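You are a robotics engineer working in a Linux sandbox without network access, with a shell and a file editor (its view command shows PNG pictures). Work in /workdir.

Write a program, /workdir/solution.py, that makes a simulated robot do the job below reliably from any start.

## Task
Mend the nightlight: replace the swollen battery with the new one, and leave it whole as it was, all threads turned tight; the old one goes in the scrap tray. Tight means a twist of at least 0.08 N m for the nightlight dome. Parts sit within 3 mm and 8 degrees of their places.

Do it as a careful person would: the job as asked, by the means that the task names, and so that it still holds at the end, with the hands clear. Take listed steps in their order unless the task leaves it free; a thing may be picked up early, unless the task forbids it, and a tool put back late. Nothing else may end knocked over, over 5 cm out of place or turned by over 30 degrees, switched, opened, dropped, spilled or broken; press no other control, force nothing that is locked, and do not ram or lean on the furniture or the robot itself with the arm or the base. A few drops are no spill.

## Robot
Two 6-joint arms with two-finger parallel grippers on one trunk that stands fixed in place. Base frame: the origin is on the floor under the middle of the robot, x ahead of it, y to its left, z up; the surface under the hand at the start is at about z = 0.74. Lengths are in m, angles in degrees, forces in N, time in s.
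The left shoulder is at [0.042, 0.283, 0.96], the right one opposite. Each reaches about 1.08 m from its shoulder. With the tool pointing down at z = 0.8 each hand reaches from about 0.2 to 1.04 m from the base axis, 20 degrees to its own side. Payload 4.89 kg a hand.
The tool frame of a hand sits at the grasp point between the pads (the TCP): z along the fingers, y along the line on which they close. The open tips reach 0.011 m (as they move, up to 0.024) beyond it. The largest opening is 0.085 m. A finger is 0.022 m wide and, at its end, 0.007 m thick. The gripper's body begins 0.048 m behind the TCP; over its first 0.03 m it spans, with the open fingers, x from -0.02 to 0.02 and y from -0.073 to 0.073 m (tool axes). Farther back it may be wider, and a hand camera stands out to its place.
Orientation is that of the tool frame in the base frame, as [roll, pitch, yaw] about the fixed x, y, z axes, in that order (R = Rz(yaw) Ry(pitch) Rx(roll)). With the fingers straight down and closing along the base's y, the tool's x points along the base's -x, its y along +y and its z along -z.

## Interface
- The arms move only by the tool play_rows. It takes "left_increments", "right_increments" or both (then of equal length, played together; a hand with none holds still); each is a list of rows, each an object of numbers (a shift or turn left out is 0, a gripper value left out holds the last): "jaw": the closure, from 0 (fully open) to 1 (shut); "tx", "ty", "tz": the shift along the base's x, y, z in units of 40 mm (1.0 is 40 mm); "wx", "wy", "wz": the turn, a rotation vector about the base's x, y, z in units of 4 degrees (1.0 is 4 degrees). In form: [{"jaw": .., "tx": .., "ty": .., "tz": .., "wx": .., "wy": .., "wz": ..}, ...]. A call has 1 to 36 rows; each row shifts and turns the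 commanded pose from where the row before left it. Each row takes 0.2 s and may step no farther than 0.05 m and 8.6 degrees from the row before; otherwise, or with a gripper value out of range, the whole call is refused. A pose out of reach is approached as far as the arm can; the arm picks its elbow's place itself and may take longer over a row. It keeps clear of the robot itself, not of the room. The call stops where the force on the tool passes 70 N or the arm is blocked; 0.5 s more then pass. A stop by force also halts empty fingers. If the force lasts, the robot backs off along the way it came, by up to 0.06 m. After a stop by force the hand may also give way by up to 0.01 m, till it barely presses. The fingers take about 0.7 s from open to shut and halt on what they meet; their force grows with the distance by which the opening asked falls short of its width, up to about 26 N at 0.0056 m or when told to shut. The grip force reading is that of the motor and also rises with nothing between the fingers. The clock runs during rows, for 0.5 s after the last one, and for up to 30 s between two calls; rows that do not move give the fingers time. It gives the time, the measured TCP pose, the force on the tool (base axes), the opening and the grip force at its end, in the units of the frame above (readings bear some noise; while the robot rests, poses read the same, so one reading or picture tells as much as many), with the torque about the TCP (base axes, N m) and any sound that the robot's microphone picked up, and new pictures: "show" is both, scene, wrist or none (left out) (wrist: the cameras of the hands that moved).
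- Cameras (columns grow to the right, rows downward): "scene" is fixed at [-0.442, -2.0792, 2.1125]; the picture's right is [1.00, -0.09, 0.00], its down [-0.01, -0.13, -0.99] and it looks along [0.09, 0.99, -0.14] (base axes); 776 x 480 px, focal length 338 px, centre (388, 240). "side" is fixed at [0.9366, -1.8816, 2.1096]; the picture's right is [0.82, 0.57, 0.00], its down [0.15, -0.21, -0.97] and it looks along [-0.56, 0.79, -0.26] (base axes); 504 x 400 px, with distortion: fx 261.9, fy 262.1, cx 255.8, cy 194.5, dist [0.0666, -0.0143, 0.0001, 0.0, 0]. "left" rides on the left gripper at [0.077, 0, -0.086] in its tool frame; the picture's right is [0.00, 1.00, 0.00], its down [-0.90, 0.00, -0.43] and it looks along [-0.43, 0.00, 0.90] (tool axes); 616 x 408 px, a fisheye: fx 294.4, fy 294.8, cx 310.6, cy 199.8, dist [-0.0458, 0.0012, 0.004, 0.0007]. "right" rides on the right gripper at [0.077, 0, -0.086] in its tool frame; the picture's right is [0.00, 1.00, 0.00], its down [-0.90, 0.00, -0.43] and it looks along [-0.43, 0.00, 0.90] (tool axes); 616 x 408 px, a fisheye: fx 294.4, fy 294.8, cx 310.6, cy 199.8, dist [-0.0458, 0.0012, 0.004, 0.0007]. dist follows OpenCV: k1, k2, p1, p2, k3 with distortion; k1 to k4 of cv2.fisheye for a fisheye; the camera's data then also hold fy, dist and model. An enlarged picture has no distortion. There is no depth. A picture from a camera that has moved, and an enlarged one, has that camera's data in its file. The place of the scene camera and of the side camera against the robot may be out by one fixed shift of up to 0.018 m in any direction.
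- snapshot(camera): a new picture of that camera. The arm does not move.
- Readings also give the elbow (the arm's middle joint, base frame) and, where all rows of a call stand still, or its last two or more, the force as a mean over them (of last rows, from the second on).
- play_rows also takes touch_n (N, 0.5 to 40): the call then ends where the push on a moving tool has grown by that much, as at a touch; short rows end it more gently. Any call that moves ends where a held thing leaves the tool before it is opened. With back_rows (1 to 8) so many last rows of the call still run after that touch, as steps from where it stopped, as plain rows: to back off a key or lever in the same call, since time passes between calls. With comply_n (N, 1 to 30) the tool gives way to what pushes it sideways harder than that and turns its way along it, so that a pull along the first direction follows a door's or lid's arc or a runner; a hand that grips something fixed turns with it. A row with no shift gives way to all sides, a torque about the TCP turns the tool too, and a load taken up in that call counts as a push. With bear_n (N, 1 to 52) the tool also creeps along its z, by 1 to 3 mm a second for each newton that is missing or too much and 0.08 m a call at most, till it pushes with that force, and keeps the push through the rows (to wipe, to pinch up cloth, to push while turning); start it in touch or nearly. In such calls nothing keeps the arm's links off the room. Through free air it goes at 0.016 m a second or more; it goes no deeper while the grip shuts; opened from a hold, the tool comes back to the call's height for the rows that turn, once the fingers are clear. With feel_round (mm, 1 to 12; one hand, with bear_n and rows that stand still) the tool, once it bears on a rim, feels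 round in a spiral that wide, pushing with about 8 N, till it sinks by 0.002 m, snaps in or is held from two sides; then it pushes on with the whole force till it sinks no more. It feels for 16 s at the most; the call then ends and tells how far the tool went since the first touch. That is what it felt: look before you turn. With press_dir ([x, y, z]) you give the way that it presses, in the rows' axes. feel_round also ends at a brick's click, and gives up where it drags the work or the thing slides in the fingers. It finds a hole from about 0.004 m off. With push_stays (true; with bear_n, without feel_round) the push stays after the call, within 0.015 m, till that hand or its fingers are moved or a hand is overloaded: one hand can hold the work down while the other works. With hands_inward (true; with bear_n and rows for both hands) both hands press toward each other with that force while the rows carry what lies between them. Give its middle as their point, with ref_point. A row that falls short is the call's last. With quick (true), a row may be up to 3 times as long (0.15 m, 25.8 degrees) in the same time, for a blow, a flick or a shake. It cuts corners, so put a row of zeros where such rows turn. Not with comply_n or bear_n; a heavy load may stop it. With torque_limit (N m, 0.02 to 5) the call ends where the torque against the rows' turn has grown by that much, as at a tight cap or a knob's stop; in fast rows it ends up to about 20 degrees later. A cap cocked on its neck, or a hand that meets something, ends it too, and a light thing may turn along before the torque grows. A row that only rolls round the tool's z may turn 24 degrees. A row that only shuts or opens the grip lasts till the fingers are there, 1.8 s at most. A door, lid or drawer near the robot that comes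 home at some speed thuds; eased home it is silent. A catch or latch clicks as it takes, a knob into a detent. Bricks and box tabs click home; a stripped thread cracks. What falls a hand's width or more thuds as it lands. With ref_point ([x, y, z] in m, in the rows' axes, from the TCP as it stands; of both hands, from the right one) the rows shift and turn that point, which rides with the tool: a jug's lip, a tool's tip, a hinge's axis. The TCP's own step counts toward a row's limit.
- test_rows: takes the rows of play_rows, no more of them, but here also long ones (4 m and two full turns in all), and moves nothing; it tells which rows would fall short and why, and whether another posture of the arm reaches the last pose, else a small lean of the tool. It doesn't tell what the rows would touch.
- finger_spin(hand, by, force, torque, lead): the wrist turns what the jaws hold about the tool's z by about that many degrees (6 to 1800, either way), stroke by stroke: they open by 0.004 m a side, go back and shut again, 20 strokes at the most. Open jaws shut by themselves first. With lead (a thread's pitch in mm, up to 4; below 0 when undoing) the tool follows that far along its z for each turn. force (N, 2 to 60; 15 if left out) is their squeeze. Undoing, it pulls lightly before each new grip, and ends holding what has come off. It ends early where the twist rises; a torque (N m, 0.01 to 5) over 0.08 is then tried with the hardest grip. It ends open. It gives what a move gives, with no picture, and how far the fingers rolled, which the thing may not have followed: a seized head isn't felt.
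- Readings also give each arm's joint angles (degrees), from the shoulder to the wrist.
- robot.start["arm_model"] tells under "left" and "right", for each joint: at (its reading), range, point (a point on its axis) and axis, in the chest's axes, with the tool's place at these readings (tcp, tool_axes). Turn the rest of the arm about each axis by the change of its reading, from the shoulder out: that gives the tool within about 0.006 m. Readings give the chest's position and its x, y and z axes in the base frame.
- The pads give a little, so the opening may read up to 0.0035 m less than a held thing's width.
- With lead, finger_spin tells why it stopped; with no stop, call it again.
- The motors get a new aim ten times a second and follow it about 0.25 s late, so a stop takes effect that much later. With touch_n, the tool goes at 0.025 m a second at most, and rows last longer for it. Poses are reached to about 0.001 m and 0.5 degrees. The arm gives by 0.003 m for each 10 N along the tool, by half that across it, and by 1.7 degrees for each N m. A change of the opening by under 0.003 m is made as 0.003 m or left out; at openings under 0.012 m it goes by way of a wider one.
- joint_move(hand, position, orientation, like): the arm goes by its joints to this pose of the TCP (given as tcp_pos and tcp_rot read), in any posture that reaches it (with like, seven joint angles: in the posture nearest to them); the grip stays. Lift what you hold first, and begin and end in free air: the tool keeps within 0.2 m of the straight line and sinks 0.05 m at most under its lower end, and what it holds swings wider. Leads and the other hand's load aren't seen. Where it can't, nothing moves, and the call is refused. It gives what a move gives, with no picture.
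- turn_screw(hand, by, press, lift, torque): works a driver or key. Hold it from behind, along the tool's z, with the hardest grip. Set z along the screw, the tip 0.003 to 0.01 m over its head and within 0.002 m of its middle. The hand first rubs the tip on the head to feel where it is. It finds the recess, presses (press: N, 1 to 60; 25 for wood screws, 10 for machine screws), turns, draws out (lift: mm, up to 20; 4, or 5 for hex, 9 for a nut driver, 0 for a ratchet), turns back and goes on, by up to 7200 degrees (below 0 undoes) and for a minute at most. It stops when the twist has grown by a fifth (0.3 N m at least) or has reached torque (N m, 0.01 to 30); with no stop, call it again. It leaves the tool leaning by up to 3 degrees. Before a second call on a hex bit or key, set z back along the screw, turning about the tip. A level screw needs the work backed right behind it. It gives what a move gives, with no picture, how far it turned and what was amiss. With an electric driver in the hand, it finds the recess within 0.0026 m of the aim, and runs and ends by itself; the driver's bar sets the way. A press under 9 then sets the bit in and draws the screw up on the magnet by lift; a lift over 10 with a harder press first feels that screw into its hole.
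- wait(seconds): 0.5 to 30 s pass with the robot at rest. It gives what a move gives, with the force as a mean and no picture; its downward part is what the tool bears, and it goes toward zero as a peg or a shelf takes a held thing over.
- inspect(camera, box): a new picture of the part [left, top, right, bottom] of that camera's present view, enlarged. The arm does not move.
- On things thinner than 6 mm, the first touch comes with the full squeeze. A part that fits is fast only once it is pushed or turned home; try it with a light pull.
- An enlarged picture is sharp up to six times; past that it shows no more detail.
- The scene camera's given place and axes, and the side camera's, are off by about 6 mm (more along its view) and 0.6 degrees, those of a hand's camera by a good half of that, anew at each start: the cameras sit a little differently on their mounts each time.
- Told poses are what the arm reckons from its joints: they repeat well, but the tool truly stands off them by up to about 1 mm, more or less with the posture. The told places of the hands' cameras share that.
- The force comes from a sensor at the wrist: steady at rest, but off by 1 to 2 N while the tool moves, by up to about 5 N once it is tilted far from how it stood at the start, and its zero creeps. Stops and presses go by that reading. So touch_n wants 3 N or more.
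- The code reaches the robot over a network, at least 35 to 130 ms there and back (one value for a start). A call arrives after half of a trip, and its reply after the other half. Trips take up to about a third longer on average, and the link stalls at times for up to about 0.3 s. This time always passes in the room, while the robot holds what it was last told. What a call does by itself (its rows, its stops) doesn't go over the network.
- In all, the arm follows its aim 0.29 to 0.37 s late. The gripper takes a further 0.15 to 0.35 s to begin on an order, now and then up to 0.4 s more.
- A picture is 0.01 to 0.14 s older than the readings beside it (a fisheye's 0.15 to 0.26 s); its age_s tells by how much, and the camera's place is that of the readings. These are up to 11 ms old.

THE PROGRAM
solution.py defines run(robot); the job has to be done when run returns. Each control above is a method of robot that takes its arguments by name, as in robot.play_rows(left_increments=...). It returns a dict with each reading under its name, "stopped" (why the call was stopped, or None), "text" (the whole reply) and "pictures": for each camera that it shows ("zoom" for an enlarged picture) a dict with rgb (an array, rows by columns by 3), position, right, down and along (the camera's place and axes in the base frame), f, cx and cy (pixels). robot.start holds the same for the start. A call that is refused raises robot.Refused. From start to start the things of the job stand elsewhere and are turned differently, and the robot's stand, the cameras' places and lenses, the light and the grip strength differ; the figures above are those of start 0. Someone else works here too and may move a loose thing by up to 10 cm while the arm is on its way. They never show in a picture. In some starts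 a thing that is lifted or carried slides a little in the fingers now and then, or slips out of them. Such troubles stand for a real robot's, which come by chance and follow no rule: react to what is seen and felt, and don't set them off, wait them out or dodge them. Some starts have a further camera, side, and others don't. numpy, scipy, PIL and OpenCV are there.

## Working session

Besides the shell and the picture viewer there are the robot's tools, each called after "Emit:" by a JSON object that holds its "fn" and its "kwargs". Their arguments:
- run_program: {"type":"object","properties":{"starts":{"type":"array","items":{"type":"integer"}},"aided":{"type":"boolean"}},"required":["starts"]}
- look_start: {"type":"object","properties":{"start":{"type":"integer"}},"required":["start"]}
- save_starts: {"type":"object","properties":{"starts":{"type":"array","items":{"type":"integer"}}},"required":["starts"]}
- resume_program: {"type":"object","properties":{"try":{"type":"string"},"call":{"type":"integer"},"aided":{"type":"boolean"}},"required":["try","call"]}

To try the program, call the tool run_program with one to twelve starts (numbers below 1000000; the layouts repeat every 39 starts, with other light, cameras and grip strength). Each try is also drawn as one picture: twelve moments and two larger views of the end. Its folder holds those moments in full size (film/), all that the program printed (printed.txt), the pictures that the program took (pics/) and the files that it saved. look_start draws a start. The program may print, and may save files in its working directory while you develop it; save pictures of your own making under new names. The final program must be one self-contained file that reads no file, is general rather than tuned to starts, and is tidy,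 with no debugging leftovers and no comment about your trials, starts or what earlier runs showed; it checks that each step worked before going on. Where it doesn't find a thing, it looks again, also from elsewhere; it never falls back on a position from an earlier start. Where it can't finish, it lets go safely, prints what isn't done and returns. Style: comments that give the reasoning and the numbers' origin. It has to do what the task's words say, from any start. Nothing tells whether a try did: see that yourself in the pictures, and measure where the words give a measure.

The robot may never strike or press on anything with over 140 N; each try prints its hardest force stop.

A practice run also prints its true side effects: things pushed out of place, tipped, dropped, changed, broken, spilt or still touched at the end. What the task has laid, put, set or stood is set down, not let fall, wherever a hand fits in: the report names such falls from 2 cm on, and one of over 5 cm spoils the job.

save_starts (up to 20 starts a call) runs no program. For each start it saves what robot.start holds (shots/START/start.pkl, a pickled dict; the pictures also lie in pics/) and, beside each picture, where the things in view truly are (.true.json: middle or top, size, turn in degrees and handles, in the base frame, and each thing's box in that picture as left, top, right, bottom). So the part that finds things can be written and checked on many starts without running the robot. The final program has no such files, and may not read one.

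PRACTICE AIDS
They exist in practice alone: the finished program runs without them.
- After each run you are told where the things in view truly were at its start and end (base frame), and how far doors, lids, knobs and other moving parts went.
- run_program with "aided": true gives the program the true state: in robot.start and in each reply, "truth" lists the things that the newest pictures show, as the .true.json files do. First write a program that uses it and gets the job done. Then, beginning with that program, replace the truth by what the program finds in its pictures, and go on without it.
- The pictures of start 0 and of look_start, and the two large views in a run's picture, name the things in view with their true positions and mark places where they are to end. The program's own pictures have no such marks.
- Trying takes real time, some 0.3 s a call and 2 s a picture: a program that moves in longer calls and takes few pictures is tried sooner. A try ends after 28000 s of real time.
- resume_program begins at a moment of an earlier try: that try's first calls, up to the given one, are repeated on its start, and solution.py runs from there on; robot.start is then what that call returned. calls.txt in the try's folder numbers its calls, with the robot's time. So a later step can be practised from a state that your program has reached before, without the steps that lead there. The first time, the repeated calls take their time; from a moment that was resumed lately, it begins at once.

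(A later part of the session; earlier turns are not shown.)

```bash
cd /workdir; sed -n 420,800p main.py
```

```text
        ways = np.linspace(self.cells, np.broadcast_to(start[:2], self.cells.shape), 25)
        index = np.clip(np.rint((ways - self.cells[0, 0]) / self.CELL).astype(int), 0, np.subtract(self.room.shape, 1))
        return self.room[index[..., 0], index[..., 1]].min(0)

    def best(self, good, merit):
        return [*self.cells[good][merit[good].argmax()], TABLE]

    def work_place(self, lamp):
        """Where both hands reach the lamp, on a clear slide from where it stands."""
        cells = self.cells
        good = ((apart(cells, SWING_AXIS['right']) < 0.84) & (apart(cells, SWING_AXIS['left']) < 0.86)
                & (self.room_on_way(lamp.at) > BASE.radius + 0.006) & (self.room > BASE.radius + 0.03))
        if not good.any():
            raise GiveUp('no room to work on the lamp')
        # Room round it catches a part that slips; a place to the left leaves the right side for parts.
        merit = np.minimum(self.room, 0.14) - 0.4 * abs(cells[..., 1] - 0.04)
        return Pose(self.best(good, merit), yaw=WORK_YAW)

    def parking(self, work, tray):
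        """Places for the three parts, with as much room to spare as can be had."""
        cells = self.cells
        from_holder = off_line(cells, work.at, work.place([-0.4, 0, 0]))
        # Near the lamp is good.  So are a way over bare table and a place off the way to the tray, so that
        # a part that slips lands flat.
        merit = (3 * np.minimum(self.room_on_way(work.at), DOME.radius + 0.01) - apart(cells, work.at)
                 + 2 * np.minimum(off_line(cells, work.at, tray.at), 0.075))
        for spare in np.arange(0.05, -0.001, -0.01):
            # 0.16 keeps the open hand (0.073 a side, its camera 0.1) off the lamp, the dome, the other hand.
            free = ((apart(cells, SWING_AXIS['right']) < 0.86 - spare) & (from_holder > 0.16 + spare)
                    & (cells[..., 1] < work.at[1]))
            spots = {}
            for part in (BOARD, LENS, DOME):
                good = free & (self.room > max(part.radius, 0.046) + 0.008 + spare / 3)
                for other in [*spots.values(), *[tray] * (part is DOME)]:
                    good &= apart(cells, other.at) > (0.16 if part is DOME else 0.105) + spare / 3
                    if part is DOME:    # it is tall, so it also stays off the ways to the others
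                        good &= off_line(cells, work.at, other.at) > 0.135
                if not good.any():
                    break
                spots[part.name] = Pose(self.best(good, merit), work.axes)
            else:
                return spots
        raise GiveUp('no room on the table for the parts')


# -------------------------------------------------------------------------------------------- moving

WORK_YAW = -10          # the block points between the arms, a little toward the left one, which holds it
# The left hand's hold on the block, in the lamp's axes.  Tilted by 35 degrees the hand clears both the
# table and the dome.
HOLD_AT, HOLD_TILT, BLOCK_WIDTH = (-0.072, 0, 0.027), 35, 0.044
HOVER = 0.05            # from this far over its grip a part shows whole between the open fingers


class Hand:
    """One arm.  Rows are steps from the commanded pose, which the robot doesn't tell, so `aim` tracks it."""

    def __init__(self, robot, name):
        self.robot, self.name = robot, name
        self.side = 1 if name == 'left' else -1
        self.part = None                # what it holds,
        self.held = None                # and that part's pose in tool axes
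        self.mount_error = np.zeros(3)  # of the camera, in tool axes
        self.snapped = False
        self.read(robot.start)
        self.sync()

    def read(self, reply):
        key = self.name + '_'
        self.pose = Pose(reply[key + 'tcp_pos'], Rotation.from_euler('xyz', reply[key + 'tcp_rot'], degrees=True).as_matrix())
        self.gap, self.force = reply[key + 'finger_gap'], np.array(reply[key + 'wrist_force'])
        self.joints, self.stopped = reply[key + 'joint angles'], reply['stopped'] or ''
        self.snapped |= 'snap' in (reply.get('heard') or '')

    def sync(self):
        """Take the measured pose as the commanded one, as the robot does after most stops."""
        self.aim = self.pose
        yaw, self.tilt = yaw_and_tilt(self.aim.axes)
        # The first and the last joint tell which of the equal yaws the wrist is wound to.
        wound = (self.joints[6] - self.joints[0]) * self.side
        self.yaw = wound + wrap(yaw - wound)

    def play(self, rows, **options):
        self.read(self.robot.play_rows(**{self.name + '_increments': rows}, **options))
        if self.part and ('left the tool' in self.stopped or self.gap < self.part.width - 0.005):
            self.sync()
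            self.part = None
            raise Dropped

    def wrist_yaw(self, yaw, at):
        """The equal of `yaw` that the wrist (175 degrees either way) has over `at`, and how far it is wound."""
        dx, dy = at[:2] - SWING_AXIS[self.name]
        heading = np.degrees(np.arctan2(dy, dx))
        return heading + wrap(yaw - heading), abs(wrap(yaw - heading))

    def move(self, at, yaw, tilt, step, extra_rows=(), **options):
        """One straight move at `step` a row.  Tells whether it ran to its end."""
        start = self.aim
        # A row may turn 8.6 degrees; slow moves turn slowly too.
        count = int(np.ceil(max(np.linalg.norm(at - start.at) / step, 1,
                                np.hypot(yaw - self.yaw, tilt - self.tilt) / min(7, 400 * step))))
        axes, rows = start.axes, []
        for share in np.arange(1, count + 1) / count:
            last, axes = axes, tool_axes(self.yaw + share * (yaw - self.yaw), self.tilt + share * (tilt - self.tilt))
            row = np.r_[(at - start.at) / count / 0.04, turn_between(last, axes) / 4]
            rows.append(dict(zip(('tx', 'ty', 'tz', 'wx', 'wy', 'wz'), row.tolist())))
        rows += extra_rows
        for first in range(0, len(rows), 36):
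            self.play(rows[first:first + 36], **options)
            if self.stopped:
                break
        if "row's line" in self.stopped:    # at a touch the aim stays on its line, as far on as the tool got
            way = at - start.at
            self.aim = Pose(start.at + way * ((self.pose.at - start.at) @ way) / (way @ way), axes)
            return False
        if self.stopped or np.linalg.norm(self.pose.at - at) > 0.008:   # 0.008: more than any load here bends it
            self.sync()
            return False
        self.aim, self.yaw, self.tilt = Pose(at, axes), yaw, tilt
        return True

    def go(self, at=None, yaw=None, tilt=None, step=0.03, settle=False):
        """A move through free air.  To settle is to come to rest, for a picture or a fine step."""
        at = self.aim.at if at is None else np.array(at, float)
        yaw, tilt = self.yaw if yaw is None else yaw, self.tilt if tilt is None else tilt
        for _ in range(3):
            if self.move(at, yaw, tilt, step, [{}] * 2 * settle):
                if not settle:
                    return
                # The joints stick up to 1 mm short, by chance.  So small an error is mostly that, and
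                # only 0.3 of it is put down to the tracked aim; a larger one is moved out at once.
                error = np.r_[self.pose.at - at, turn_between(self.aim.axes, self.pose.axes)]
                close = np.linalg.norm(error[:3]) < 0.002 and np.linalg.norm(error[3:]) < 1
                self.aim = self.aim.nudged(error * (0.3 if close else 1))
                if close:
                    return
            elif 'force' in self.stopped:
                raise GiveUp(f'the {self.name} hand met something')
        if np.linalg.norm(self.pose.at - at) > 0.003:
            raise OutOfReach(f'the {self.name} hand cannot reach {np.round(at, 2)}')

    def go_to_height(self, z, **options):
        self.go([*self.aim.at[:2], z], **options)

    def feel(self, at, force=4, step=0.005):
        """A move that ends at a touch.  Tells whether it arrived untouched."""
        return self.move(np.array(at, float), self.yaw, self.tilt, step, touch_n=force)

    def feel_to_height(self, z, **options):
        return self.feel([*self.aim.at[:2], z], **options)

    def set_gap(self, gap):
        self.play([{'jaw': float(np.clip(1 - gap / FULL_GAP, 0, 1))}])

    def shut_on(self, width):
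        """Shut the fingers; tells whether what they met is that wide."""
        self.set_gap(0)
        return abs(self.gap - width) < 0.003

    def take(self, part, yaw, depth):
        """Note that the shut fingers hold a part, upright, its underside `depth` under the TCP."""
        self.part, self.held = part, self.pose.inverse() @ Pose(self.pose.at - depth * UP, yaw=yaw)

    def release(self, gap):
        self.part = None
        self.set_gap(gap)

    def bear(self, force, **options):
        """Push along the fingers, then ease off: the aim has crept on by 0.5 mm for each newton."""
        self.play([{}] * 4, bear_n=force, **options)
        for _ in range(3):
            if self.force[2] < 3:
                break
            self.play([{'tz': float(self.force[2]) * 0.0005 / 0.04 / 2}] * 2)
        self.sync()

    def spin(self, by, **options):
        """Turn the dome by its knob.  Tells why that ended."""
        self.read(self.robot.finger_spin(hand=self.name, by=by, force=25, lead=float(np.sign(by)) * PITCH * 1000, **options))
        self.sync()
        return self.stopped

    def look(self, at=None, radius=0.0):
        """A picture: the whole view, or enlarged to take in `radius` round the point `at`."""
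        error = self.pose.axes @ self.mount_error
        if at is None:
            return View(self.robot.snapshot(camera=self.name)['pictures'][self.name], error)
        # The camera rides on the tool, so its place and axes in the first picture hold for aiming the box.
        first = View(self.robot.start['pictures'][self.name], 0)
        then = Pose(self.robot.start[self.name + '_tcp_pos'],
                    Rotation.from_euler('xyz', self.robot.start[self.name + '_tcp_rot'], degrees=True).as_matrix())
        point = (then @ self.pose.inverse()).place(at)
        size = np.array(first.rgb.shape[1::-1])
        half = int(np.clip(radius * first.scale(point), 60, size.min() / 2))
        u, v = np.clip(first.pixels(point), half, size - half).astype(int).tolist()
        reply = self.robot.inspect(camera=self.name, box=[u - half, v - half, u + half, v + half])
        return View(reply['pictures']['zoom'], error)

    def calibrate(self):
        """The camera sits some millimetres off its told place.  The open pads, whose place is known, seem
        displaced by just that much the other way."""
        self.set_gap(FULL_GAP)
        for x, y in ((0.62, 0.36), (0.66, 0.25), (0.58, 0.45)):
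            self.go([x, self.side * y, 1.0], 0, 0, settle=True)     # with the table as a light background
            view = self.look(self.pose.at, 0.06)
            seen = scan(view, PADS, self.pose, 0.013, 0.0013, rises=np.arange(-12, 13) * 0.0013)[0]
            seen, fit = refine(view, PADS, seen, (0.01, 0.01, 0.01, 0, 0, 0))
            if fit > 0.75:
                self.mount_error = (self.pose.at - seen.at) @ self.pose.axes
                return
        raise GiveUp(f'the {self.name} camera does not show the fingers clearly')


# ------------------------------------------------------------------------------------------- the job

class Job:
    def __init__(self, robot):
        self.left, self.right = Hand(robot, 'left'), Hand(robot, 'right')
        self.base = self.home = self.work = self.tray = None    # poses of the lamp and the scrap tray
        self.places = {}        # where each part was last seen or left, by name
        self.spots = {}         # where the parts are parked
        self.holding = False    # whether the left hand has the block

    # --- finding

    def seat_of(self, part):
        return self.base.raised(part.seat)

    def on_lamp(self, pose):
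        return apart(pose.at, self.base.at) < BASE.radius and pose.at[2] > TABLE + 0.03

    def sight(self, hand, thing, guess, reach=0.03, span=180):
        """One enlarged picture of the place where a thing should be.  Its pose, or None."""
        view = hand.look(guess.place([0, 0, thing.top / 2]), np.hypot(thing.radius, thing.top / 3) + 0.025)
        pose, fit, _ = locate(view, thing, guess, reach, min(span, thing.span))
        return pose if fit >= thing.fit else None

    def search(self, hand, things, near):
        """Leads (thing, pose) to a thing that is lost, as seen from high above and from several sides.  The
        tilt swings the fingers, and what they hold, out of the view of the 0.1 round `near`."""
        axis, thing = SWING_AXIS[hand.name], things[0]
        areas = [(each, Pose([*near.at[:2], TABLE], yaw=near.yaw), 0.24) for each in things]
        if isinstance(thing, Part):
            areas.append((thing, self.seat_of(thing), 0.03))
        for back, aside, z, yaw, tilt in ((0.02, 0, 1.0, 0, 12), (0.02, 0.05, 1.0, -60, 12), (0.15, 0.05, 1.08, 0, 20)):
            way = near.at[:2] + [-back, hand.side * aside] - axis
            self.travel(hand, [*(axis + way * min(1, 0.8 / np.linalg.norm(way))), z], hand.side * yaw, tilt)
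            view, leads = hand.look(), []
            if thing is not NEW and not self.on_lamp(self.places[NEW.name]):
                view.hide(self.places[NEW.name].at, 0.04)   # from afar it would pass for the old one, or the lens
            for each, area, reach in areas:
                pose, fit, level_fit = locate(view, each, area, reach, each.span)
                if fit >= each.fit:     # height and lean don't show from so far
                    leads.append((fit + level_fit, each, Pose([*pose.at[:2], area.at[2]], yaw=pose.yaw)))
            yield from (lead[1:] for lead in sorted(leads, key=lambda lead: -lead[0]))

    def find(self, hand, thing, guess, viewpoint):
        """A thing's pose as seen from close by, from the hand pose that `viewpoint` gives for it."""
        leads = (pose for _, pose in self.search(hand, [thing], guess))
        for _ in range(8):
            with suppress(OutOfReach):      # the guess may be wrong, and that shows from nearly there too
                self.travel(hand, *viewpoint(guess))
            pose = self.sight(hand, thing, guess)
            if pose and apart(pose.at, guess.at) < 0.012 and abs(wrap(pose.yaw - guess.yaw)) < 20:
                return pose
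            guess = pose or next(leads, None)   # it stands elsewhere: look again from over there
            if guess is None:
                break
        raise GiveUp(f'the {thing.name} is not to be found')

    # --- getting about

    def tall_things(self, hand):
        """(pose, height of its top) of the lamp as far as it is built up, and of the parked dome."""
        tall, lamp_top = [], TABLE + BASE.top
        for part in (DOME, LENS, BOARD):
            pose = self.places[part.name]
            if part is not hand.part and self.on_lamp(pose):
                lamp_top = max(lamp_top, pose.at[2] + part.top)
            elif part is DOME and part is not hand.part:
                tall.append((pose, pose.at[2] + part.top))
        return tall + [(self.base, lamp_top)]

    def heights(self, hand, points):
        """The least height of the TCP over these points.  What hangs lowest, the part or the fingertips,
        passes 10 mm over the parked parts and 18 mm over tall things that come within the hand's width."""
        floor = np.full(len(points), TABLE + LENS.top + 0.01)
        for pose, top in self.tall_things(hand):
            floor[(apart(points, pose.at) < BASE.radius + 0.078) & (floor < top + 0.018)] = top + 0.018
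        return floor + (hand.held.at[2] if hand.part else 0.024)

    def travel(self, hand, at, yaw, tilt=0):
        """Up, across and down to a pose, and come to rest there."""
        yaw = hand.wrist_yaw(yaw, np.array(at))[0]
        level = max(self.heights(hand, np.linspace(hand.aim.at, at, 40)).max(), min(hand.aim.at[2], at[2]))
        if apart(hand.aim.at, at) > 0.012:
            if hand.aim.at[2] < level - 0.002:
                hand.go_to_height(level)
            if at[2] < level - 0.002 or hand.aim.at[2] > level + 0.002:
                hand.go([*at[:2], max(level, at[2])], yaw, tilt)
        hand.go(at, yaw, tilt, settle=True)

    def carry(self, hand, target):
        """Bring the held part over `target`, as low as the way allows, so that a slip does no harm."""
        at, yaw, tilt = self.hand_pose(hand, target)
        way = np.linspace([*hand.aim.at, hand.yaw], [*at, yaw], 60)
        way[:, 2] = self.heights(hand, way)
        hand.go_to_height(way[0, 2], step=0.015)
        for k in np.flatnonzero(np.diff(way[:, 2])):    # climb before each tall thing, sink after it
            corner = way[k + (way[k + 1, 2] < way[k, 2])]
            hand.go([*corner[:2], way[k, 2]], corner[3])
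            hand.go_to_height(way[k + 1, 2])
        hand.go(way[-1, :3], yaw, tilt, settle=True)

    def hand_pose(self, hand, target):
        """Place, yaw and tilt of the hand that put the held part at `target`."""
        yaw, tilt = yaw_and_tilt(target.axes @ hand.held.axes.T)
        return target.at - tool_axes(yaw, tilt) @ hand.held.at, hand.wrist_yaw(yaw, target.at)[0], tilt

    def stand_by(self, hand):
        """Well up and to its own side, out of the other arm's way."""
        self.travel(hand, [0.64, hand.side * 0.42, 1.02], 0)

    # --- the left hand's hold on the lamp

    def over_block(self, lamp):
        """A hand pose that shows the whole lamp, with the fingertips just higher than its knob."""
        return lamp.place([-0.12, 0, LAMP.top + 0.025]), lamp.yaw, 25

    def hold_lamp(self, thing):
        hand = self.left
        for _ in range(4):
            hand.set_gap(0.075)
            self.move_lamp_to(self.find(hand, thing, self.base, self.over_block))
            hold = self.base.place(HOLD_AT)
            hand.go(self.over_block(self.base)[0], self.base.yaw, HOLD_TILT)
            if (hand.feel(hold - 0.04 * hand.aim.axes[:, 2], force=6) and hand.feel(hold, force=6)
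                    and hand.shut_on(BLOCK_WIDTH)):
                self.holding = True
                return
            self.let_go_of_lamp()
        raise GiveUp('the left hand gets no hold on the lamp')

    def let_go_of_lamp(self):
        hand = self.left
        hand.set_gap(0.075)
        self.holding = False
        hand.go(hand.aim.at - 0.07 * hand.aim.axes[:, 2])
        hand.go(*self.over_block(self.base))

    def move_lamp_to(self, pose):
        """Note the lamp's new pose; what is built on it goes along."""
        pose = Pose([*pose.at[:2], TABLE], yaw=pose.yaw)
        for name, place in self.places.items():
            if self.on_lamp(place):
                self.places[name] = pose @ self.base.inverse() @ place
        self.base = pose

    def slide_lamp(self, pose):
        self.left.go(pose.place(HOLD_AT), pose.yaw, step=0.008)
        self.move_lamp_to(pose)
        self.check_hold()

    def check_hold(self):
        self.left.play([{}])
        if abs(self.left.gap - BLOCK_WIDTH) > 0.003:
            raise GiveUp('the lamp has left the left hand')

    # --- handling parts

    def over_part(self, hand, part, pose, snags=()):
        """Place, yaw and tilt of the hand from which it goes straight on to grip a part that stands at
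        `pose`.  `snags` are yaws at which a finger has met a neighbour."""
        tilt = min(part.lean, TILT_RANGE[0])
        crowd = [] if self.on_lamp(pose) else [tall.at for tall, _ in self.tall_things(hand)]
        if self.holding and crowd:
            crowd += [self.base.place([-back, 0, 0]) for back in (0.1, 0.16, 0.22)]     # the left hand

        def merit(turn):
            # The camera and the two fingers' links want 0.1 from the middle of anything tall.
            rim = (Pose(pose.place([0, 0, part.grip]), tool_axes(pose.yaw + turn, tilt))
```

```bash
cd /workdir; sed -n 800,1160p main.py; cat dev_tail.py
```

```text
            rim = (Pose(pose.place([0, 0, part.grip]), tool_axes(pose.yaw + turn, tilt))
                   .place([(0.077, 0, -0.086), (0, 0.04, 0), (0, -0.04, 0)]))
            room = min([0.1] + [apart(rim, at).min() for at in crowd if apart(at, pose.at) > 0.04])
            untried = all(45 < (pose.yaw + turn - snag) % 180 < 135 for snag in snags)
            return hand.wrist_yaw(pose.yaw + turn, pose.at)[1] < 165, untried, round(room, 2)

        yaw = hand.wrist_yaw(pose.yaw + max(part.turns, key=merit), pose.at)[0]
        return pose.place([0, 0, part.grip]) - HOVER * tool_axes(yaw, tilt)[:, 2], yaw, tilt

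    def find_part(self, hand, part):
        hand.set_gap(part.opening)
        self.places[part.name] = self.find(hand, part, self.places[part.name], partial(self.over_part, hand, part))
        return self.places[part.name]

    def reach_round(self, hand, part, pose, snags=()):
        """Lower the open fingers to either side of a part.  Tells whether they got there."""
        hand.go(*self.over_part(hand, part, pose, snags), settle=True)
        at = pose.place([0, 0, part.grip])
        # Where a finger keeps landing on something low, such as a tray's rim, a shallower grip has to do.
        return hand.feel(at) or hand.pose.at[2] < at[2] + 0.003 + 0.002 * len(snags)

    def grip(self, hand, part):
        """Find a part and shut the fingers on it.  Gives the pose that it was found in."""
        misses = []
        for _ in range(5):
            pose = self.find_part(hand, part)
            # Someone may have moved it since the picture: then the fingers touch it early, or it stands
            # askew between them, or they shut on nothing.  If it has not moved, something was in the way.
            if self.reach_round(hand, part, pose, [yaw for at, yaw in misses if apart(at, pose.at) < 0.005]):
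                now = self.sight(hand, part, pose, span=24) or pose
                if apart(now.at, pose.at) < 0.005 and hand.shut_on(part.width):
                    return pose
            else:
                misses.append((pose.at, hand.yaw))
            hand.set_gap(part.opening)
            hand.go_to_height(pose.at[2] + part.grip + HOVER)
        raise GiveUp(f'the fingers get no grip on the {part.name}')

    def take(self, hand, part):
        """Grip a part and draw it free, unless it is held already."""
        if hand.part:
            return
        pose = self.grip(hand, part)
        if part is DOME and self.on_lamp(pose):
            self.unscrew(hand, pose)
            return
        hand.take(part, pose.yaw, hand.pose.at[2] - pose.at[2])
        # The catches let go at 4 N (board) and 8 N (battery); nothing is pulled much harder.
        if not hand.feel_to_height(hand.aim.at[2] + 0.016, force=20, step=0.003):
            raise GiveUp(f'the {part.name} does not come free')

    def unscrew(self, hand, pose):
        """Undo the gripped dome until a light pull lifts it."""
        yaw, loose = hand.yaw, self.seat_of(DOME).at[2] + PITCH + DOME.grip
        free = pose.at[2] > self.seat_of(DOME).at[2] + 0.75 * PITCH
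        for _ in range(4):
            if not free and 'still held' not in hand.spin(-720):
                hand.set_gap(DOME.opening)
                hand.feel_to_height(loose)
                if not hand.shut_on(DOME.width):
                    break
            hand.take(DOME, hand.yaw, DOME.grip)
            if hand.feel_to_height(loose + 0.025, force=8, step=0.003):
                hand.go(yaw=yaw)
                return
            hand.part, free = None, False
        raise GiveUp('the dome does not come off')

    def set_down(self, hand, target):
        part = hand.part
        self.carry(hand, target)
        z = self.hand_pose(hand, target)[0][2]
        # The part may have slid down in the fingers, as far as their tips, so all the way is felt for.
        if hand.feel_to_height(z + 0.01) and hand.feel_to_height(z - 0.006, force=3, step=0.002):
            raise GiveUp(f'there is nothing under the {part.name}')
        if hand.pose.at[2] > z + 0.03:
            raise GiveUp(f'the place for the {part.name} is not clear')
        hand.release(part.opening)
        self.places[part.name] = target
        hand.go_to_height(z + HOVER)

    def lower_into_lamp(self, hand, target):
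        """Set the held part into its seat, measuring first how it now lies in the fingers.  Tells whether
        it got there."""
        part = hand.part
        for _ in range(2):
            self.carry(hand, target)
            seen = self.sight(hand, part, hand.pose @ hand.held, reach=0.012, span=24)
            if seen:
                hand.held = hand.pose.inverse() @ seen
            at, yaw, tilt = self.hand_pose(hand, target)
            hand.go([*at[:2], hand.aim.at[2]], yaw, tilt, step=0.01, settle=True)
            # A part that is in rests up to 2 mm high, on its catch.  One that misses rests 6 mm high or
            # more, on the pins, the spindle, the neck or the cradle's rim.  Mere rubbing is pushed through.
            if hand.feel_to_height(at[2] + 0.013):
                for force in (3, 7):
                    if hand.pose.at[2] > at[2] + 0.004:
                        hand.feel_to_height(at[2] - 0.005, force=force, step=0.002)
            if 0.004 < hand.pose.at[2] - at[2] < 0.015:
                hand.bear(8, feel_round=4)
            if hand.pose.at[2] < at[2] + 0.005:
                return True
        return False

    def snap_in(self, hand, target):
        """Push the held part home.  If no click is heard, the fingers may have slid: press it from above."""
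        part = hand.part
        hand.bear(SNAP_FORCE)
        hand.release(part.opening)
        if not hand.snapped:
            gap, height = PRESS[part.name]
            hand.go_to_height(target.at[2] + height + 0.012)
            hand.set_gap(gap)
            hand.feel_to_height(target.at[2] + height - 0.004, step=0.002)
            hand.bear(SNAP_FORCE + 7)

    def measure_lamp(self, hand, part):
        """The lamp's pose, from what `part` sits on.  It is taken with the camera that also measures the
        part, so that the camera's errors cancel."""
        thing, guess = (BOARD, self.seat_of(BOARD)) if part is LENS or part is DOME else (BASE, self.base)

        def viewpoint(pose):
            return self.over_part(hand, part, Pose([*pose.at[:2], TABLE + part.seat], yaw=pose.yaw))

        hand.set_gap(FULL_GAP)
        self.move_lamp_to(self.find(hand, thing, guess, viewpoint))

    def is_seated(self, hand, part, above=0.0):
        """Let go of a part that has just been fitted, and look at it."""
        hand.release(part.opening)
        self.places[part.name] = self.seat_of(part).raised(above)
        hand.go_to_height(self.places[part.name].at[2] + part.grip + HOVER)
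        # The lamp gives a little while a part is felt in, so it is measured anew.  Board and dome hide it,
        # but they can only lie as low as their seats where they are centred on it.
        hides_lamp = part.radius > 0.04
        if not hides_lamp:
            self.measure_lamp(hand, part)
        pose, seat = self.find_part(hand, part), self.seat_of(part).raised(above)
        yaw_off = abs(wrap(pose.yaw - seat.yaw)) if part.span > 15 else 0
        # The task allows 3 mm and 8 degrees; a part that rides on something is 4 mm high or more.
        return (apart(pose.at, seat.at) < (0.012 if hides_lamp else 0.0025) and pose.at[2] < seat.at[2] + 0.0025
                and max(pose.lean, yaw_off) < 6)

    def stand_up(self, hand):
        """Turn the held part upright and set it on the board's spot, which is free whenever another round
        part is under way.  The lens gets only two thirds of its half turn, and tips over the rest."""
        part, spot = hand.part, self.spots[BOARD.name]
        high = max(hand.aim.at[2] + 0.08, TABLE + 0.2)
        hand.go_to_height(high)
        hand.go(tilt=0)
        self.travel(hand, [*spot.at[:2], high], 180)    # so that the wrist goes down in front of the table
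        hand.go(tilt=max(min(part.lean, TILT_RANGE[0]) - part.lean, TILT_RANGE[1]))
        if hand.feel_to_height(TABLE + 0.015):
            raise GiveUp(f'there is nothing under the {part.name}')
        hand.release(part.opening)
        self.places[part.name] = spot
        hand.go(hand.aim.at - 0.07 * hand.aim.axes[:, 2])
        hand.go_to_height(high)
        hand.go(tilt=0)

    def recover(self, hand, part):
        """Look from above where and how a part has fallen.  One that is not upright is picked up."""
        under = hand.pose @ hand.held
        near = Pose([*under.at[:2], TABLE], yaw=under.yaw)
        hand.set_gap(FULL_GAP)
        lying, self.places[part.name] = next(self.search(hand, [part, *FALLEN.get(part.name, ())], near), (part, near))
        if lying is not part:
            self.take(hand, lying)
        if lying.lean:
            self.stand_up(hand)

    def with_retries(self, hand, part, attempt):
        """Repeat `attempt` until it tells of success, picking the part up anew wherever it has fallen."""
        fallen = False
        for _ in range(6):
            try:
                if fallen:
                    self.recover(hand, part)
                fallen = False
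                if attempt():
                    return
            except Dropped:
                fallen = True
        raise GiveUp(f'the {part.name} would not stay in the fingers or in its place')

    # --- the steps

    def survey(self):
        """Find the things from high above, and plan where the work is done."""
        hands, views, found = (self.left, self.right), [], {}
        for hand in hands:
            hand.calibrate()
        for x, y in ((0.68, 0.22), (0.62, 0.34), (0.72, 0.15)):
            for hand in hands:
                hand.go([x, hand.side * y, 1.14], 0, 6, settle=True)
                views.append(hand.look())
            # Three overlapping circles cover what the hands reach of the table.  A thing is looked for in
            # the likeliest first, and the nearer camera has the say.
            for thing, ys, z in ((LAMP, (0, 0.3, -0.3), TABLE), (NEW, (0.3, 0, -0.3), TABLE + TRAY_FLOOR),
                                 (TRAY, (-0.3, 0, 0.3), TABLE)):
                sightings = (locate(view, thing, Pose([0.78, y, z]), 0.27, thing.span) for y in ys
                             for view in (views[-2:] if y >= 0 else views[:-3:-1]))
                found[thing.name] = found.get(thing.name) or next(
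                    (Pose([*pose.at[:2], z], yaw=pose.yaw) for pose, fit, _ in sightings
                     if fit >= max(thing.fit, 0.55) and abs(pose.at[2] - z) < 0.012), None)
            if all(found.values()):
                break
        else:
            raise GiveUp('not to be seen: ' + ', '.join(name for name, pose in found.items() if not pose))
        self.base, self.tray = found[LAMP.name], found[TRAY.name]
        self.places = {part.name: self.seat_of(part) for part in (DOME, LENS, BOARD, OLD)}
        self.places[NEW.name] = found[NEW.name]
        floor = Floor(views, self.base)
        self.work = floor.work_place(self.base)
        self.spots = floor.parking(self.work, self.tray)

    def fetch_lamp(self):
        self.stand_by(self.right)
        self.hold_lamp(LAMP)
        self.home = self.base
        self.slide_lamp(self.work)

    def park(self, hand, part):
        def attempt():
            self.take(hand, part)
            self.set_down(hand, self.spots[part.name])
            return True

        self.with_retries(hand, part, attempt)

    def take_off(self, part):
        self.park(self.right, part)
        self.check_hold()

    def scrap_old_battery(self):
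        hand = self.right

        def viewpoint(tray):    # 5 cm past the tray's middle, so that the battery doesn't hide it
            return tray.at + Pose([0, 0, 0.07], yaw=hand.yaw).place([0.05, 0, 0]), hand.yaw

        def attempt():
            self.take(hand, OLD)
            battery, yaw = hand.part, (hand.pose @ hand.held).yaw
            self.carry(hand, Pose(viewpoint(self.tray)[0], yaw=yaw))
            self.tray = self.find(hand, TRAY, self.tray, viewpoint)
            self.set_down(hand, Pose([*self.tray.at[:2], TABLE + TRAY_FLOOR], yaw=yaw))
            pose = self.find_part(hand, battery)
            self.tray = self.sight(hand, TRAY, self.tray) or self.find(hand, TRAY, self.tray, viewpoint)
            return apart(pose.at, self.tray.at) < 0.02      # so it lies within the rim all round

        self.with_retries(hand, OLD, attempt)
        self.stand_by(hand)

    def fit_new_battery(self):
        hand = self.left
        self.let_go_of_lamp()
        self.spots[NEW.name] = self.find_part(hand, NEW)

        def viewpoint(base):    # 5 cm past the lamp, so that the battery doesn't hide it
            at, yaw, _ = self.hand_pose(hand, base.raised(BASE.top + 0.02))
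            return at + 0.05 * about_z(yaw)[:, 0], yaw

        def attempt():
            if hand.part:       # it did not go in: lay it back, for a better grip
                self.park(hand, NEW)
            self.take(hand, NEW)
            self.carry(hand, self.seat_of(NEW))
            self.move_lamp_to(self.find(hand, BASE, self.base, viewpoint))
            hand.snapped = False
            if not self.lower_into_lamp(hand, self.seat_of(NEW)):
                return False
            self.snap_in(hand, self.seat_of(NEW))
            return self.is_seated(hand, NEW)

        self.with_retries(hand, NEW, attempt)
        self.hold_lamp(BASE)
        self.slide_lamp(self.work)

    def put_back(self, part):
        """Fit the board, the lens or the dome with the right hand."""
        hand = self.right
        above = PITCH * (part is DOME)

        def attempt():
            if hand.part or self.on_lamp(self.places[part.name]):   # it did not go in: clear the view first
                self.park(hand, part)
            self.measure_lamp(hand, part)
            self.take(hand, part)
            hand.snapped = False
            if not self.lower_into_lamp(hand, self.seat_of(part).raised(above)):
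                return False
            if part is BOARD:
                self.snap_in(hand, self.seat_of(part))
            return self.is_seated(hand, part, above) and (part is not DOME or self.tighten(hand))

        self.with_retries(hand, part, attempt)
        self.check_hold()

    def tighten(self, hand):
        """Turn the loose dome home, gripping it anew so that the wrist turns about its axis."""
        self.check_hold()
        if not self.reach_round(hand, DOME, self.places[DOME.name]):
            return False
        # A dome that is cocked also stops the wrist, but then it stands high.
        tight = 'rose to the torque' in hand.spin(720, torque=TIGHT)
        return self.is_seated(hand, DOME) and tight

    def return_lamp(self):
        self.stand_by(self.right)
        self.slide_lamp(self.home)
        self.let_go_of_lamp()
        pose = self.find(self.left, LAMP, self.home, self.over_block)
        self.stand_by(self.left)
        if apart(pose.at, self.home.at) > 0.03:
            raise GiveUp('the lamp does not stand where it stood')

    def let_go_safely(self):
        """Set down what is held, over its own spot if that can be reached, and lift both hands clear."""
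        for hand in (self.right, self.left):
            try:
                if hand is self.left and self.holding:
                    self.let_go_of_lamp()
                elif hand.part:
                    self.set_down(hand, self.spots.get(hand.part.name, self.places[hand.part.name]))
            except (GiveUp, Dropped, hand.robot.Refused):
                pass
            try:
                if hand.part:
                    hand.feel_to_height(TABLE + hand.part.grip)
                hand.release(min(hand.gap + 0.02, FULL_GAP))
                hand.go_to_height(max(hand.aim.at[2], TABLE + LAMP.top + 0.05))
            except (GiveUp, Dropped, hand.robot.Refused):
                hand.release(FULL_GAP)


def run(robot):
    job = Job(robot)
    steps = [('find the things', job.survey),
             ('take hold of the lamp', job.fetch_lamp),
             ('take off the dome', lambda: job.take_off(DOME)),
             ('take off the lens', lambda: job.take_off(LENS)),
             ('take off the light board', lambda: job.take_off(BOARD)),
             ('lay the swollen battery in the scrap tray', job.scrap_old_battery),
             ('put in the new battery', job.fit_new_battery),
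             ('put back the light board', lambda: job.put_back(BOARD)),
             ('put back the lens', lambda: job.put_back(LENS)),
             ('screw the dome on tight', lambda: job.put_back(DOME)),
             ('slide the lamp back', job.return_lamp)]
    for done, (_, step) in enumerate(steps):
        try:
            step()
        except (GiveUp, Dropped, robot.Refused) as trouble:
            job.let_go_safely()
            print(f'Stopped: {trouble}. Not done: ' + '; '.join(name for name, _ in steps[done:]) + '.')
            return
    print('The nightlight is mended.')


# ===== development logging =====
import pickle as _pk, time as _tm, traceback as _tb, sys as _sy
_LOG, _TXT, _N, _TRUTH = [], [], [0], {}
def _say(*a): _TXT.append(' '.join(str(x) for x in a))
def _r(a, k=1000, d=1): return np.round(np.asarray(a, float) * k, d).tolist()
class _Spy:
    def __init__(s, robot): s._r = robot; s.start = robot.start; s.Refused = robot.Refused; s.t = 0
    def __getattr__(s, name):
        f = getattr(s._r, name)
        def call(**k):
            _N[0] += 1
            fr = _sy._getframe(1); st = []
            while fr and fr.f_code.co_name != 'run': st.append(fr.f_code.co_name); fr = fr.f_back
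            st = '.'.join(x for x in st[::-1] if x not in ('play', 'move', '<lambda>', 'attempt', 'with_retries', '_run', 'go_to_height', 'feel_to_height'))
            o = f(**k); s.t = o.get('t', s.t)
            _TRUTH.update({t['name']: t for t in o.get('truth', [])})
            if name in ('snapshot', 'inspect'): return o
            h = k.get('hand') or ('left' if 'left_increments' in k else 'right')
            opt = {a: b for a, b in k.items() if 'increments' not in a and a != 'hand'}
            ex = [l[:150] for l in o['text'].split('\n') if l and not l.startswith(('t:', 'left_', 'right_', 'chest', 'head ')) and 'joints allow' not in l]
            ex = [('TOUCH' if 'changed by as much' in l else l) for l in ex]
            _say(f"{_N[0]} t{o['t']:.0f} {h[0]} {st} {opt or ''} {_r(o[h + '_tcp_pos'])} g{o[h + '_finger_gap'] * 1000:.1f} F{_r(o[h + '_wrist_force'], 1, 0)}", *ex)
            return o
        return call
_locate, _run, _calibrate = locate, run, Hand.calibrate
def locate(view, thing, guess, reach, span):
    pose, fit, lf = _locate(view, thing, guess, reach, span)
    _w = 1 + [id(x) for x in FALLEN.get(thing.name, [])].index(id(thing)) if any(x is thing for x in FALLEN.get(thing.name, [])) else 0
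    _say(f"   SEE #{len(_LOG)} {thing.name}{'*' * _w} fit {fit:.2f}/{lf:.2f}{' LOW' if fit < thing.fit else ''} at {_r(pose.at)} yaw {pose.yaw:.1f} lean {pose.lean:.1f} d {_r(pose.at - guess.at) if reach < 0.1 else ''}")
    _LOG.append(dict(thing=thing.name, way=_w, pic={**view.camera, 'rgb': cv2.imencode('.jpg', view.camera['rgb'][..., ::-1], [1, 95])[1]}, origin=view.origin,
                     guess=(guess.at, guess.axes), pose=(pose.at, pose.axes), fit=fit, reach=reach, span=span, call=_N[0], truth=dict(_TRUTH)))
    return pose, fit, lf
def _cal(s): _calibrate(s); _say('   MOUNT', s.name, _r(s.mount_error))
Hand.calibrate = _cal
def run(robot):
    spy = _Spy(robot)
    try: _run(spy)
    except Exception: print(_tb.format_exc()[-900:])
    finally:
        print('calls', _N[0], 't', spy.t)
        open('log.txt', 'w').write('\n'.join(_TXT) + '\n'); _pk.dump(_LOG, open('log.pkl', 'wb'))
```

```bash
cd /workdir; ls runs | tail -8; grep -n "INJECT" runs/029_start4/log.txt; awk '/INJECT/{f=1} f' runs/029_start4/log.txt | cut -c1-260 | head -70
```

```text
028_start94
028_start95
029_start0
029_start1
029_start2
029_start3
029_start4
029_start5
40:   INJECT drop dome 37
   INJECT drop dome 37
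39 t123 r take_off.park.recover.set_gap  [705.9, 3.3, 1008.6] g85.2 F[0.0, -0.0, -0.0]
40 t124 r take_off.park.recover.search.search.travel.go  [685.7, 1.9, 999.5] g85.2 F[-0.0, -1.0, -0.0]
41 t126 r take_off.park.recover.search.search.travel.go  [685.4, 2.1, 999.5] g85.2 F[0.0, -1.0, -0.0]
   SEE #6 dome fit 0.18/0.17 LOW at [741.6, 54.4, 740.0] yaw -9.6 lean 0.0 d 
   SEE #7 dome* fit 0.26/0.18 LOW at [679.8, 25.6, 740.0] yaw 20.6 lean 0.0 d 
   SEE #8 dome** fit 0.30/0.30 LOW at [675.7, 16.4, 740.1] yaw 29.4 lean 0.0 d 
   SEE #9 dome fit 0.60/0.49 at [711.4, 39.1, 782.3] yaw -10.0 lean 0.0 d [1.4, -0.9, 0.3]
43 t136 r take_off.park.take.grip.find_part.set_gap  [685.3, 2.1, 999.6] g60.0 F[0.0, -1.0, -0.0]
44 t137 r take_off.park.take.grip.find_part.find.travel.go  [710.8, 39.1, 956.0] g60.0 F[-0.0, -0.0, -0.0]
45 t138 r take_off.park.take.grip.find_part.find.travel.go  [710.9, 39.1, 955.7] g60.0 F[-0.0, -0.0, -0.0]
   SEE #10 dome fit 0.78/0.53 at [709.4, 38.7, 785.2] yaw -10.0 lean 0.6 d [-1.9, -0.4, 3.2]
47 t140 r take_off.park.take.grip.reach_round.go  [710.0, 39.5, 958.8] g60.0 F[0.0, -0.0, -1.0]
48 t143 r take_off.park.take.grip.reach_round.feel {'touch_n': 4} [709.9, 39.6, 909.3] g60.0 F[0.0, -0.0, 0.0]
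   SEE #11 dome fit 0.63/0.53 at [710.2, 39.6, 785.8] yaw -10.0 lean 0.0 d [0.8, 0.9, 0.6]
50 t144 r take_off.park.take.grip.shut_on.set_gap  [709.9, 39.9, 909.7] g31.2 F[1.0, 2.0, -0.0]
51 t146 r take_off.park.take.unscrew.feel {'touch_n': 8} [710.2, 39.9, 910.0] g31.2 F[0.0, -1.0, -2.0] TOUCH
52 t194 r take_off.park.take.unscrew.spin {'by': -720, 'force': 25, 'lead': -4.0} [710.8, 40.7, 912.1] g47.6 F[0.0, -0.0, -0.0] fingers rolled: -207.0 strokes: 6 stopped: it turns too hard, or the strokes slip, at about 0.72 N m
53 t196 r take_off.park.take.unscrew.set_gap  [710.8, 40.7, 912.0] g59.6 F[-0.0, -0.0, -0.0]
54 t196 r take_off.park.take.unscrew.feel {'touch_n': 4} [711.1, 40.7, 910.0] g59.6 F[-0.0, -1.0, -0.0]
55 t198 r take_off.park.take.unscrew.shut_on.set_gap  [711.0, 40.7, 910.2] g31.6 F[-1.0, -1.0, 1.0]
56 t200 r take_off.park.take.unscrew.feel {'touch_n': 8} [711.0, 40.7, 910.5] g31.6 F[0.0, -0.0, -3.0] TOUCH
57 t264 r take_off.park.take.unscrew.spin {'by': -720, 'force': 25, 'lead': -4.0} [713.2, 43.5, 917.2] g47.6 F[-0.0, -0.0, -0.0] fingers rolled: -681.0 strokes: 6
58 t266 r take_off.park.take.unscrew.set_gap  [713.2, 43.5, 917.2] g59.6 F[0.0, -0.0, -0.0]
59 t267 r take_off.park.take.unscrew.feel {'touch_n': 4} [712.1, 43.0, 909.9] g59.6 F[-0.0, -0.0, 0.0]
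60 t268 r take_off.park.take.unscrew.shut_on.set_gap  [712.2, 43.5, 910.2] g32.0 F[-1.0, 0.0, 1.0]
61 t270 r take_off.park.take.unscrew.feel {'touch_n': 8} [712.5, 43.3, 910.2] g32.0 F[0.0, 0.0, -2.0] TOUCH
62 t318 r take_off.park.take.unscrew.spin {'by': -720, 'force': 25, 'lead': -4.0} [712.0, 44.3, 911.9] g47.6 F[0.0, -0.0, 0.0] fingers rolled: -179.0 strokes: 5 stopped: it turns too hard, or the strokes slip, at about 0.74 N m
63 t319 r take_off.park.take.unscrew.set_gap  [712.0, 44.3, 911.8] g59.6 F[-0.0, -1.0, 0.0]
64 t320 r take_off.park.take.unscrew.feel {'touch_n': 4} [712.1, 44.2, 909.6] g59.6 F[0.0, -0.0, -0.0]
65 t322 r take_off.park.take.unscrew.shut_on.set_gap  [712.1, 44.2, 909.8] g31.6 F[-0.0, -0.0, 1.0]
66 t323 r take_off.park.take.unscrew.feel {'touch_n': 8} [712.1, 44.0, 910.5] g31.6 F[0.0, -1.0, -3.0] TOUCH
67 t325 r let_go_safely.release.set_gap  [712.3, 44.3, 911.5] g51.6 F[0.0, -0.0, 0.0]
68 t326 r let_go_safely.go  [711.3, 44.4, 951.5] g51.6 F[0.0, -0.0, -0.0]
69 t327 l let_go_safely.let_go_of_lamp.set_gap  [642.3, 53.2, 767.6] g74.4 F[-0.0, -1.0, -2.0]
70 t328 l let_go_safely.let_go_of_lamp.go  [602.5, 59.9, 824.6] g74.4 F[0.0, -2.0, -2.0]
71 t330 l let_go_safely.let_go_of_lamp.go  [594.4, 61.2, 926.3] g74.4 F[0.0, -1.0, -2.0]
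72 t331 l let_go_safely.release.set_gap  [594.3, 61.0, 926.5] g85.2 F[-0.0, -1.0, -1.0]
73 t332 l let_go_safely.go  [595.4, 60.6, 951.4] g85.2 F[-0.0, -1.0, -1.0]
```

```bash
cd /workdir; sed -n 22,41p runs/029_start4/log.txt | cut -c1-300; ls runs/029_start4; cat runs/029_start4/printed.txt; grep -h "spin" runs/02[78]*/log.txt | cut -c1-260 | grep -- "-720" | head -30
```

```text
21 t42 l fetch_lamp.slide_lamp.go  [640.6, 52.9, 766.1] g44.0 F[2.0, -3.0, -1.0]
22 t43 l fetch_lamp.slide_lamp.check_hold  [640.6, 53.1, 766.2] g44.0 F[1.0, -3.0, -1.0]
23 t44 r take_off.park.take.grip.find_part.set_gap  [640.2, -420.1, 1020.0] g60.4 F[0.0, 0.0, 0.0]
24 t48 r take_off.park.take.grip.find_part.find.travel.go  [710.4, 41.1, 955.2] g60.4 F[-0.0, -0.0, 0.0]
25 t49 r take_off.park.take.grip.find_part.find.travel.go  [710.3, 40.7, 956.1] g60.4 F[-0.0, -0.0, 0.0]
   SEE #4 dome fit 0.79/0.62 at [710.0, 38.1, 781.4] yaw -10.0 lean 0.5 d [-0.0, -1.9, -0.6]
27 t51 r take_off.park.take.grip.reach_round.go  [711.0, 40.3, 955.2] g60.4 F[-0.0, -0.0, 0.0]
28 t54 r take_off.park.take.grip.reach_round.feel {'touch_n': 4} [710.6, 40.1, 904.2] g60.0 F[-0.0, -0.0, 1.0]
   SEE #5 dome fit 0.62/0.50 at [710.3, 39.3, 781.6] yaw -10.0 lean 0.0 d [0.3, 1.2, 0.2]
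30 t56 r take_off.park.take.grip.shut_on.set_gap  [710.7, 39.9, 904.6] g32.0 F[0.0, -1.0, -0.0]
31 t104 r take_off.park.take.unscrew.spin {'by': -720, 'force': 25, 'lead': -4.0} [709.7, 40.2, 916.1] g31.6 F[-0.0, -0.0, -2.0] fingers rolled: -551.0 strokes: 6 stopped: it has come off its thread and is still held
32 t106 r take_off.park.take.unscrew.feel {'touch_n': 8} [709.4, 40.0, 934.9] g31.6 F[-0.0, -0.0, -1.0]
33 t113 r take_off.park.take.unscrew.go  [709.7, 40.0, 934.5] g31.6 F[0.0, -0.0, -1.0]
34 t115 r take_off.park.set_down.carry.carry.go  [709.5, 40.2, 1007.8] g31.6 F[-0.0, -0.0, -1.0]
35 t116 r take_off.park.set_down.carry.carry.go  [709.6, 40.3, 1008.0] g31.6 F[-0.0, -0.0, -1.0]
36 t117 r take_off.park.set_down.carry.go  [705.9, 3.2, 1008.5] g31.6 F[-0.0, -0.0, -1.0]
37 t120 r take_off.park.set_down.carry  [705.9, 3.3, 1008.6] g84.8 F[-0.0, -0.0, 0.0]
38 t121 r take_off.park.set_down.carry  [705.9, 3.3, 1008.6] g0.0 F[-0.0, -0.0, -0.0]
   INJECT drop dome 37
39 t123 r take_off.park.recover.set_gap  [705.9, 3.3, 1008.6] g85.2 F[0.0, -0.0, -0.0]
calls.txt
film
film.png
log.pkl
log.txt
pics
printed.txt
solution.py
dome d37: way 0 r2; true tilt 0 r1 z0.846
Stopped: the dome does not come off. Not done: take off the dome; take off the lens; take off the light board; lay the swollen battery in the scrap tray; put in the new battery; put back the light board; put back the lens; screw the dome on tight; slide the lamp back.
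calls 73 t 332.0
31 t130 r take_off.park.take.unscrew.spin {'by': -720, 'force': 25, 'lead': -4.0} [706.8, 40.7, 916.3] g32.0 F[0.0, 1.0, -0.0] fingers rolled: -546.0 strokes: 7 stopped: it has come off its thread and is still held
31 t108 r take_off.park.take.unscrew.spin {'by': -720, 'force': 25, 'lead': -4.0} [708.0, 39.6, 915.3] g32.0 F[-1.0, 0.0, -1.0] fingers rolled: -551.0 strokes: 5 stopped: it has come off its thread and is still held
31 t96 r take_off.park.take.unscrew.spin {'by': -720, 'force': 25, 'lead': -4.0} [754.4, 40.8, 917.5] g32.0 F[0.0, -0.0, -1.0] fingers rolled: -550.0 strokes: 4 stopped: it has come off its thread and is still held
31 t107 r take_off.park.take.unscrew.spin {'by': -720, 'force': 25, 'lead': -4.0} [753.3, 40.4, 914.3] g32.0 F[-0.0, 0.0, -1.0] fingers rolled: -551.0 strokes: 5 stopped: it has come off its thread and is still held
31 t111 r take_off.park.take.unscrew.spin {'by': -720, 'force': 25, 'lead': -4.0} [758.0, 41.4, 915.7] g32.0 F[-0.0, 0.0, -1.0] fingers rolled: -551.0 strokes: 5 stopped: it has come off its thread and is still held
31 t115 r take_off.park.take.unscrew.spin {'by': -720, 'force': 25, 'lead': -4.0} [754.3, 40.7, 915.9] g32.0 F[0.0, 0.0, -1.0] fingers rolled: -551.0 strokes: 5 stopped: it has come off its thread and is still held
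31 t92 r take_off.park.take.unscrew.spin {'by': -720, 'force': 25, 'lead': -4.0} [709.9, 40.6, 915.3] g31.9 F[0.0, -0.0, -1.0] fingers rolled: -371.0 strokes: 4 stopped: it has come off its thread and is still held
31 t82 r take_off.park.take.unscrew.spin {'by': -720, 'force': 25, 'lead': -4.0} [757.9, 39.3, 915.9] g32.0 F[0.0, -0.0, -1.0] fingers rolled: -370.0 strokes: 3 stopped: it has come off its thread and is still held
31 t109 r take_off.park.take.unscrew.spin {'by': -720, 'force': 25, 'lead': -4.0} [758.7, 39.3, 915.9] g31.3 F[0.0, 1.0, -1.0] fingers rolled: -551.0 strokes: 6 stopped: it has come off its thread and is still held
31 t81 r take_off.park.take.unscrew.spin {'by': -720, 'force': 25, 'lead': -4.0} [709.3, 39.1, 914.2] g32.0 F[0.0, -0.0, -0.0] fingers rolled: -370.0 strokes: 3 stopped: it has come off its thread and is still held
31 t97 r take_off.park.take.unscrew.spin {'by': -720, 'force': 25, 'lead': -4.0} [708.6, 41.9, 916.3] g31.9 F[0.0, 0.0, -1.0] fingers rolled: -550.0 strokes: 4 stopped: it has come off its thread and is still held
31 t99 r take_off.park.take.unscrew.spin {'by': -720, 'force': 25, 'lead': -4.0} [707.5, 39.3, 916.9] g31.9 F[0.0, 0.0, -1.0] fingers rolled: -550.0 strokes: 4 stopped: it has come off its thread and is still held
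31 t94 r take_off.park.take.unscrew.spin {'by': -720, 'force': 25, 'lead': -4.0} [707.8, 38.0, 915.8] g32.0 F[0.0, 0.0, -1.0] fingers rolled: -550.0 strokes: 4 stopped: it has come off its thread and is still held
31 t93 r take_off.park.take.unscrew.spin {'by': -720, 'force': 25, 'lead': -4.0} [708.1, 40.7, 915.5] g31.8 F[-0.0, 0.0, -1.0] fingers rolled: -550.0 strokes: 4 stopped: it has come off its thread and is still held
31 t80 r take_off.park.take.unscrew.spin {'by': -720, 'force': 25, 'lead': -4.0} [708.7, 41.9, 915.5] g31.9 F[-0.0, 1.0, -0.0] fingers rolled: -370.0 strokes: 3 stopped: it has come off its thread and is still held
31 t108 r take_off.park.take.unscrew.spin {'by': -720, 'force': 25, 'lead': -4.0} [758.6, 41.3, 916.7] g32.0 F[0.0, 0.0, -2.0] fingers rolled: -551.0 strokes: 5 stopped: it has come off its thread and is still held
31 t81 r take_off.park.take.unscrew.spin {'by': -720, 'force': 25, 'lead': -4.0} [707.2, 39.9, 913.2] g32.0 F[0.0, -1.0, -1.0] fingers rolled: -370.0 strokes: 3 stopped: it has come off its thread and is still held
31 t96 r take_off.park.take.unscrew.spin {'by': -720, 'force': 25, 'lead': -4.0} [707.6, 39.5, 914.9] g31.8 F[-0.0, 0.0, -1.0] fingers rolled: -550.0 strokes: 4 stopped: it has come off its thread and is still held
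31 t102 r take_off.park.take.unscrew.spin {'by': -720, 'force': 25, 'lead': -4.0} [708.6, 40.8, 916.4] g32.0 F[0.0, -0.0, -1.0] fingers rolled: -550.0 strokes: 4 stopped: it has come off its thread and is still held
31 t95 r take_off.park.take.unscrew.spin {'by': -720, 'force': 25, 'lead': -4.0} [708.1, 40.5, 915.7] g32.0 F[-1.0, 0.0, -1.0] fingers rolled: -550.0 strokes: 4 stopped: it has come off its thread and is still held
31 t88 r take_off.park.take.unscrew.spin {'by': -720, 'force': 25, 'lead': -4.0} [709.8, 39.9, 915.0] g32.0 F[-0.0, 0.0, -1.0] fingers rolled: -371.0 strokes: 4 stopped: it has come off its thread and is still held
31 t99 r take_off.park.take.unscrew.spin {'by': -720, 'force': 25, 'lead': -4.0} [708.4, 40.4, 915.9] g31.9 F[-0.0, 0.0, -2.0] fingers rolled: -550.0 strokes: 4 stopped: it has come off its thread and is still held
31 t110 r take_off.park.take.unscrew.spin {'by': -720, 'force': 25, 'lead': -4.0} [706.9, 40.5, 915.4] g32.1 F[-1.0, 0.0, -1.0] fingers rolled: -551.0 strokes: 5 stopped: it has come off its thread and is still held
31 t109 r take_off.park.take.unscrew.spin {'by': -720, 'force': 25, 'lead': -4.0} [793.0, -15.4, 916.2] g31.9 F[0.0, 1.0, -2.0] fingers rolled: -541.0 strokes: 5 stopped: it has come off its thread and is still held
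```

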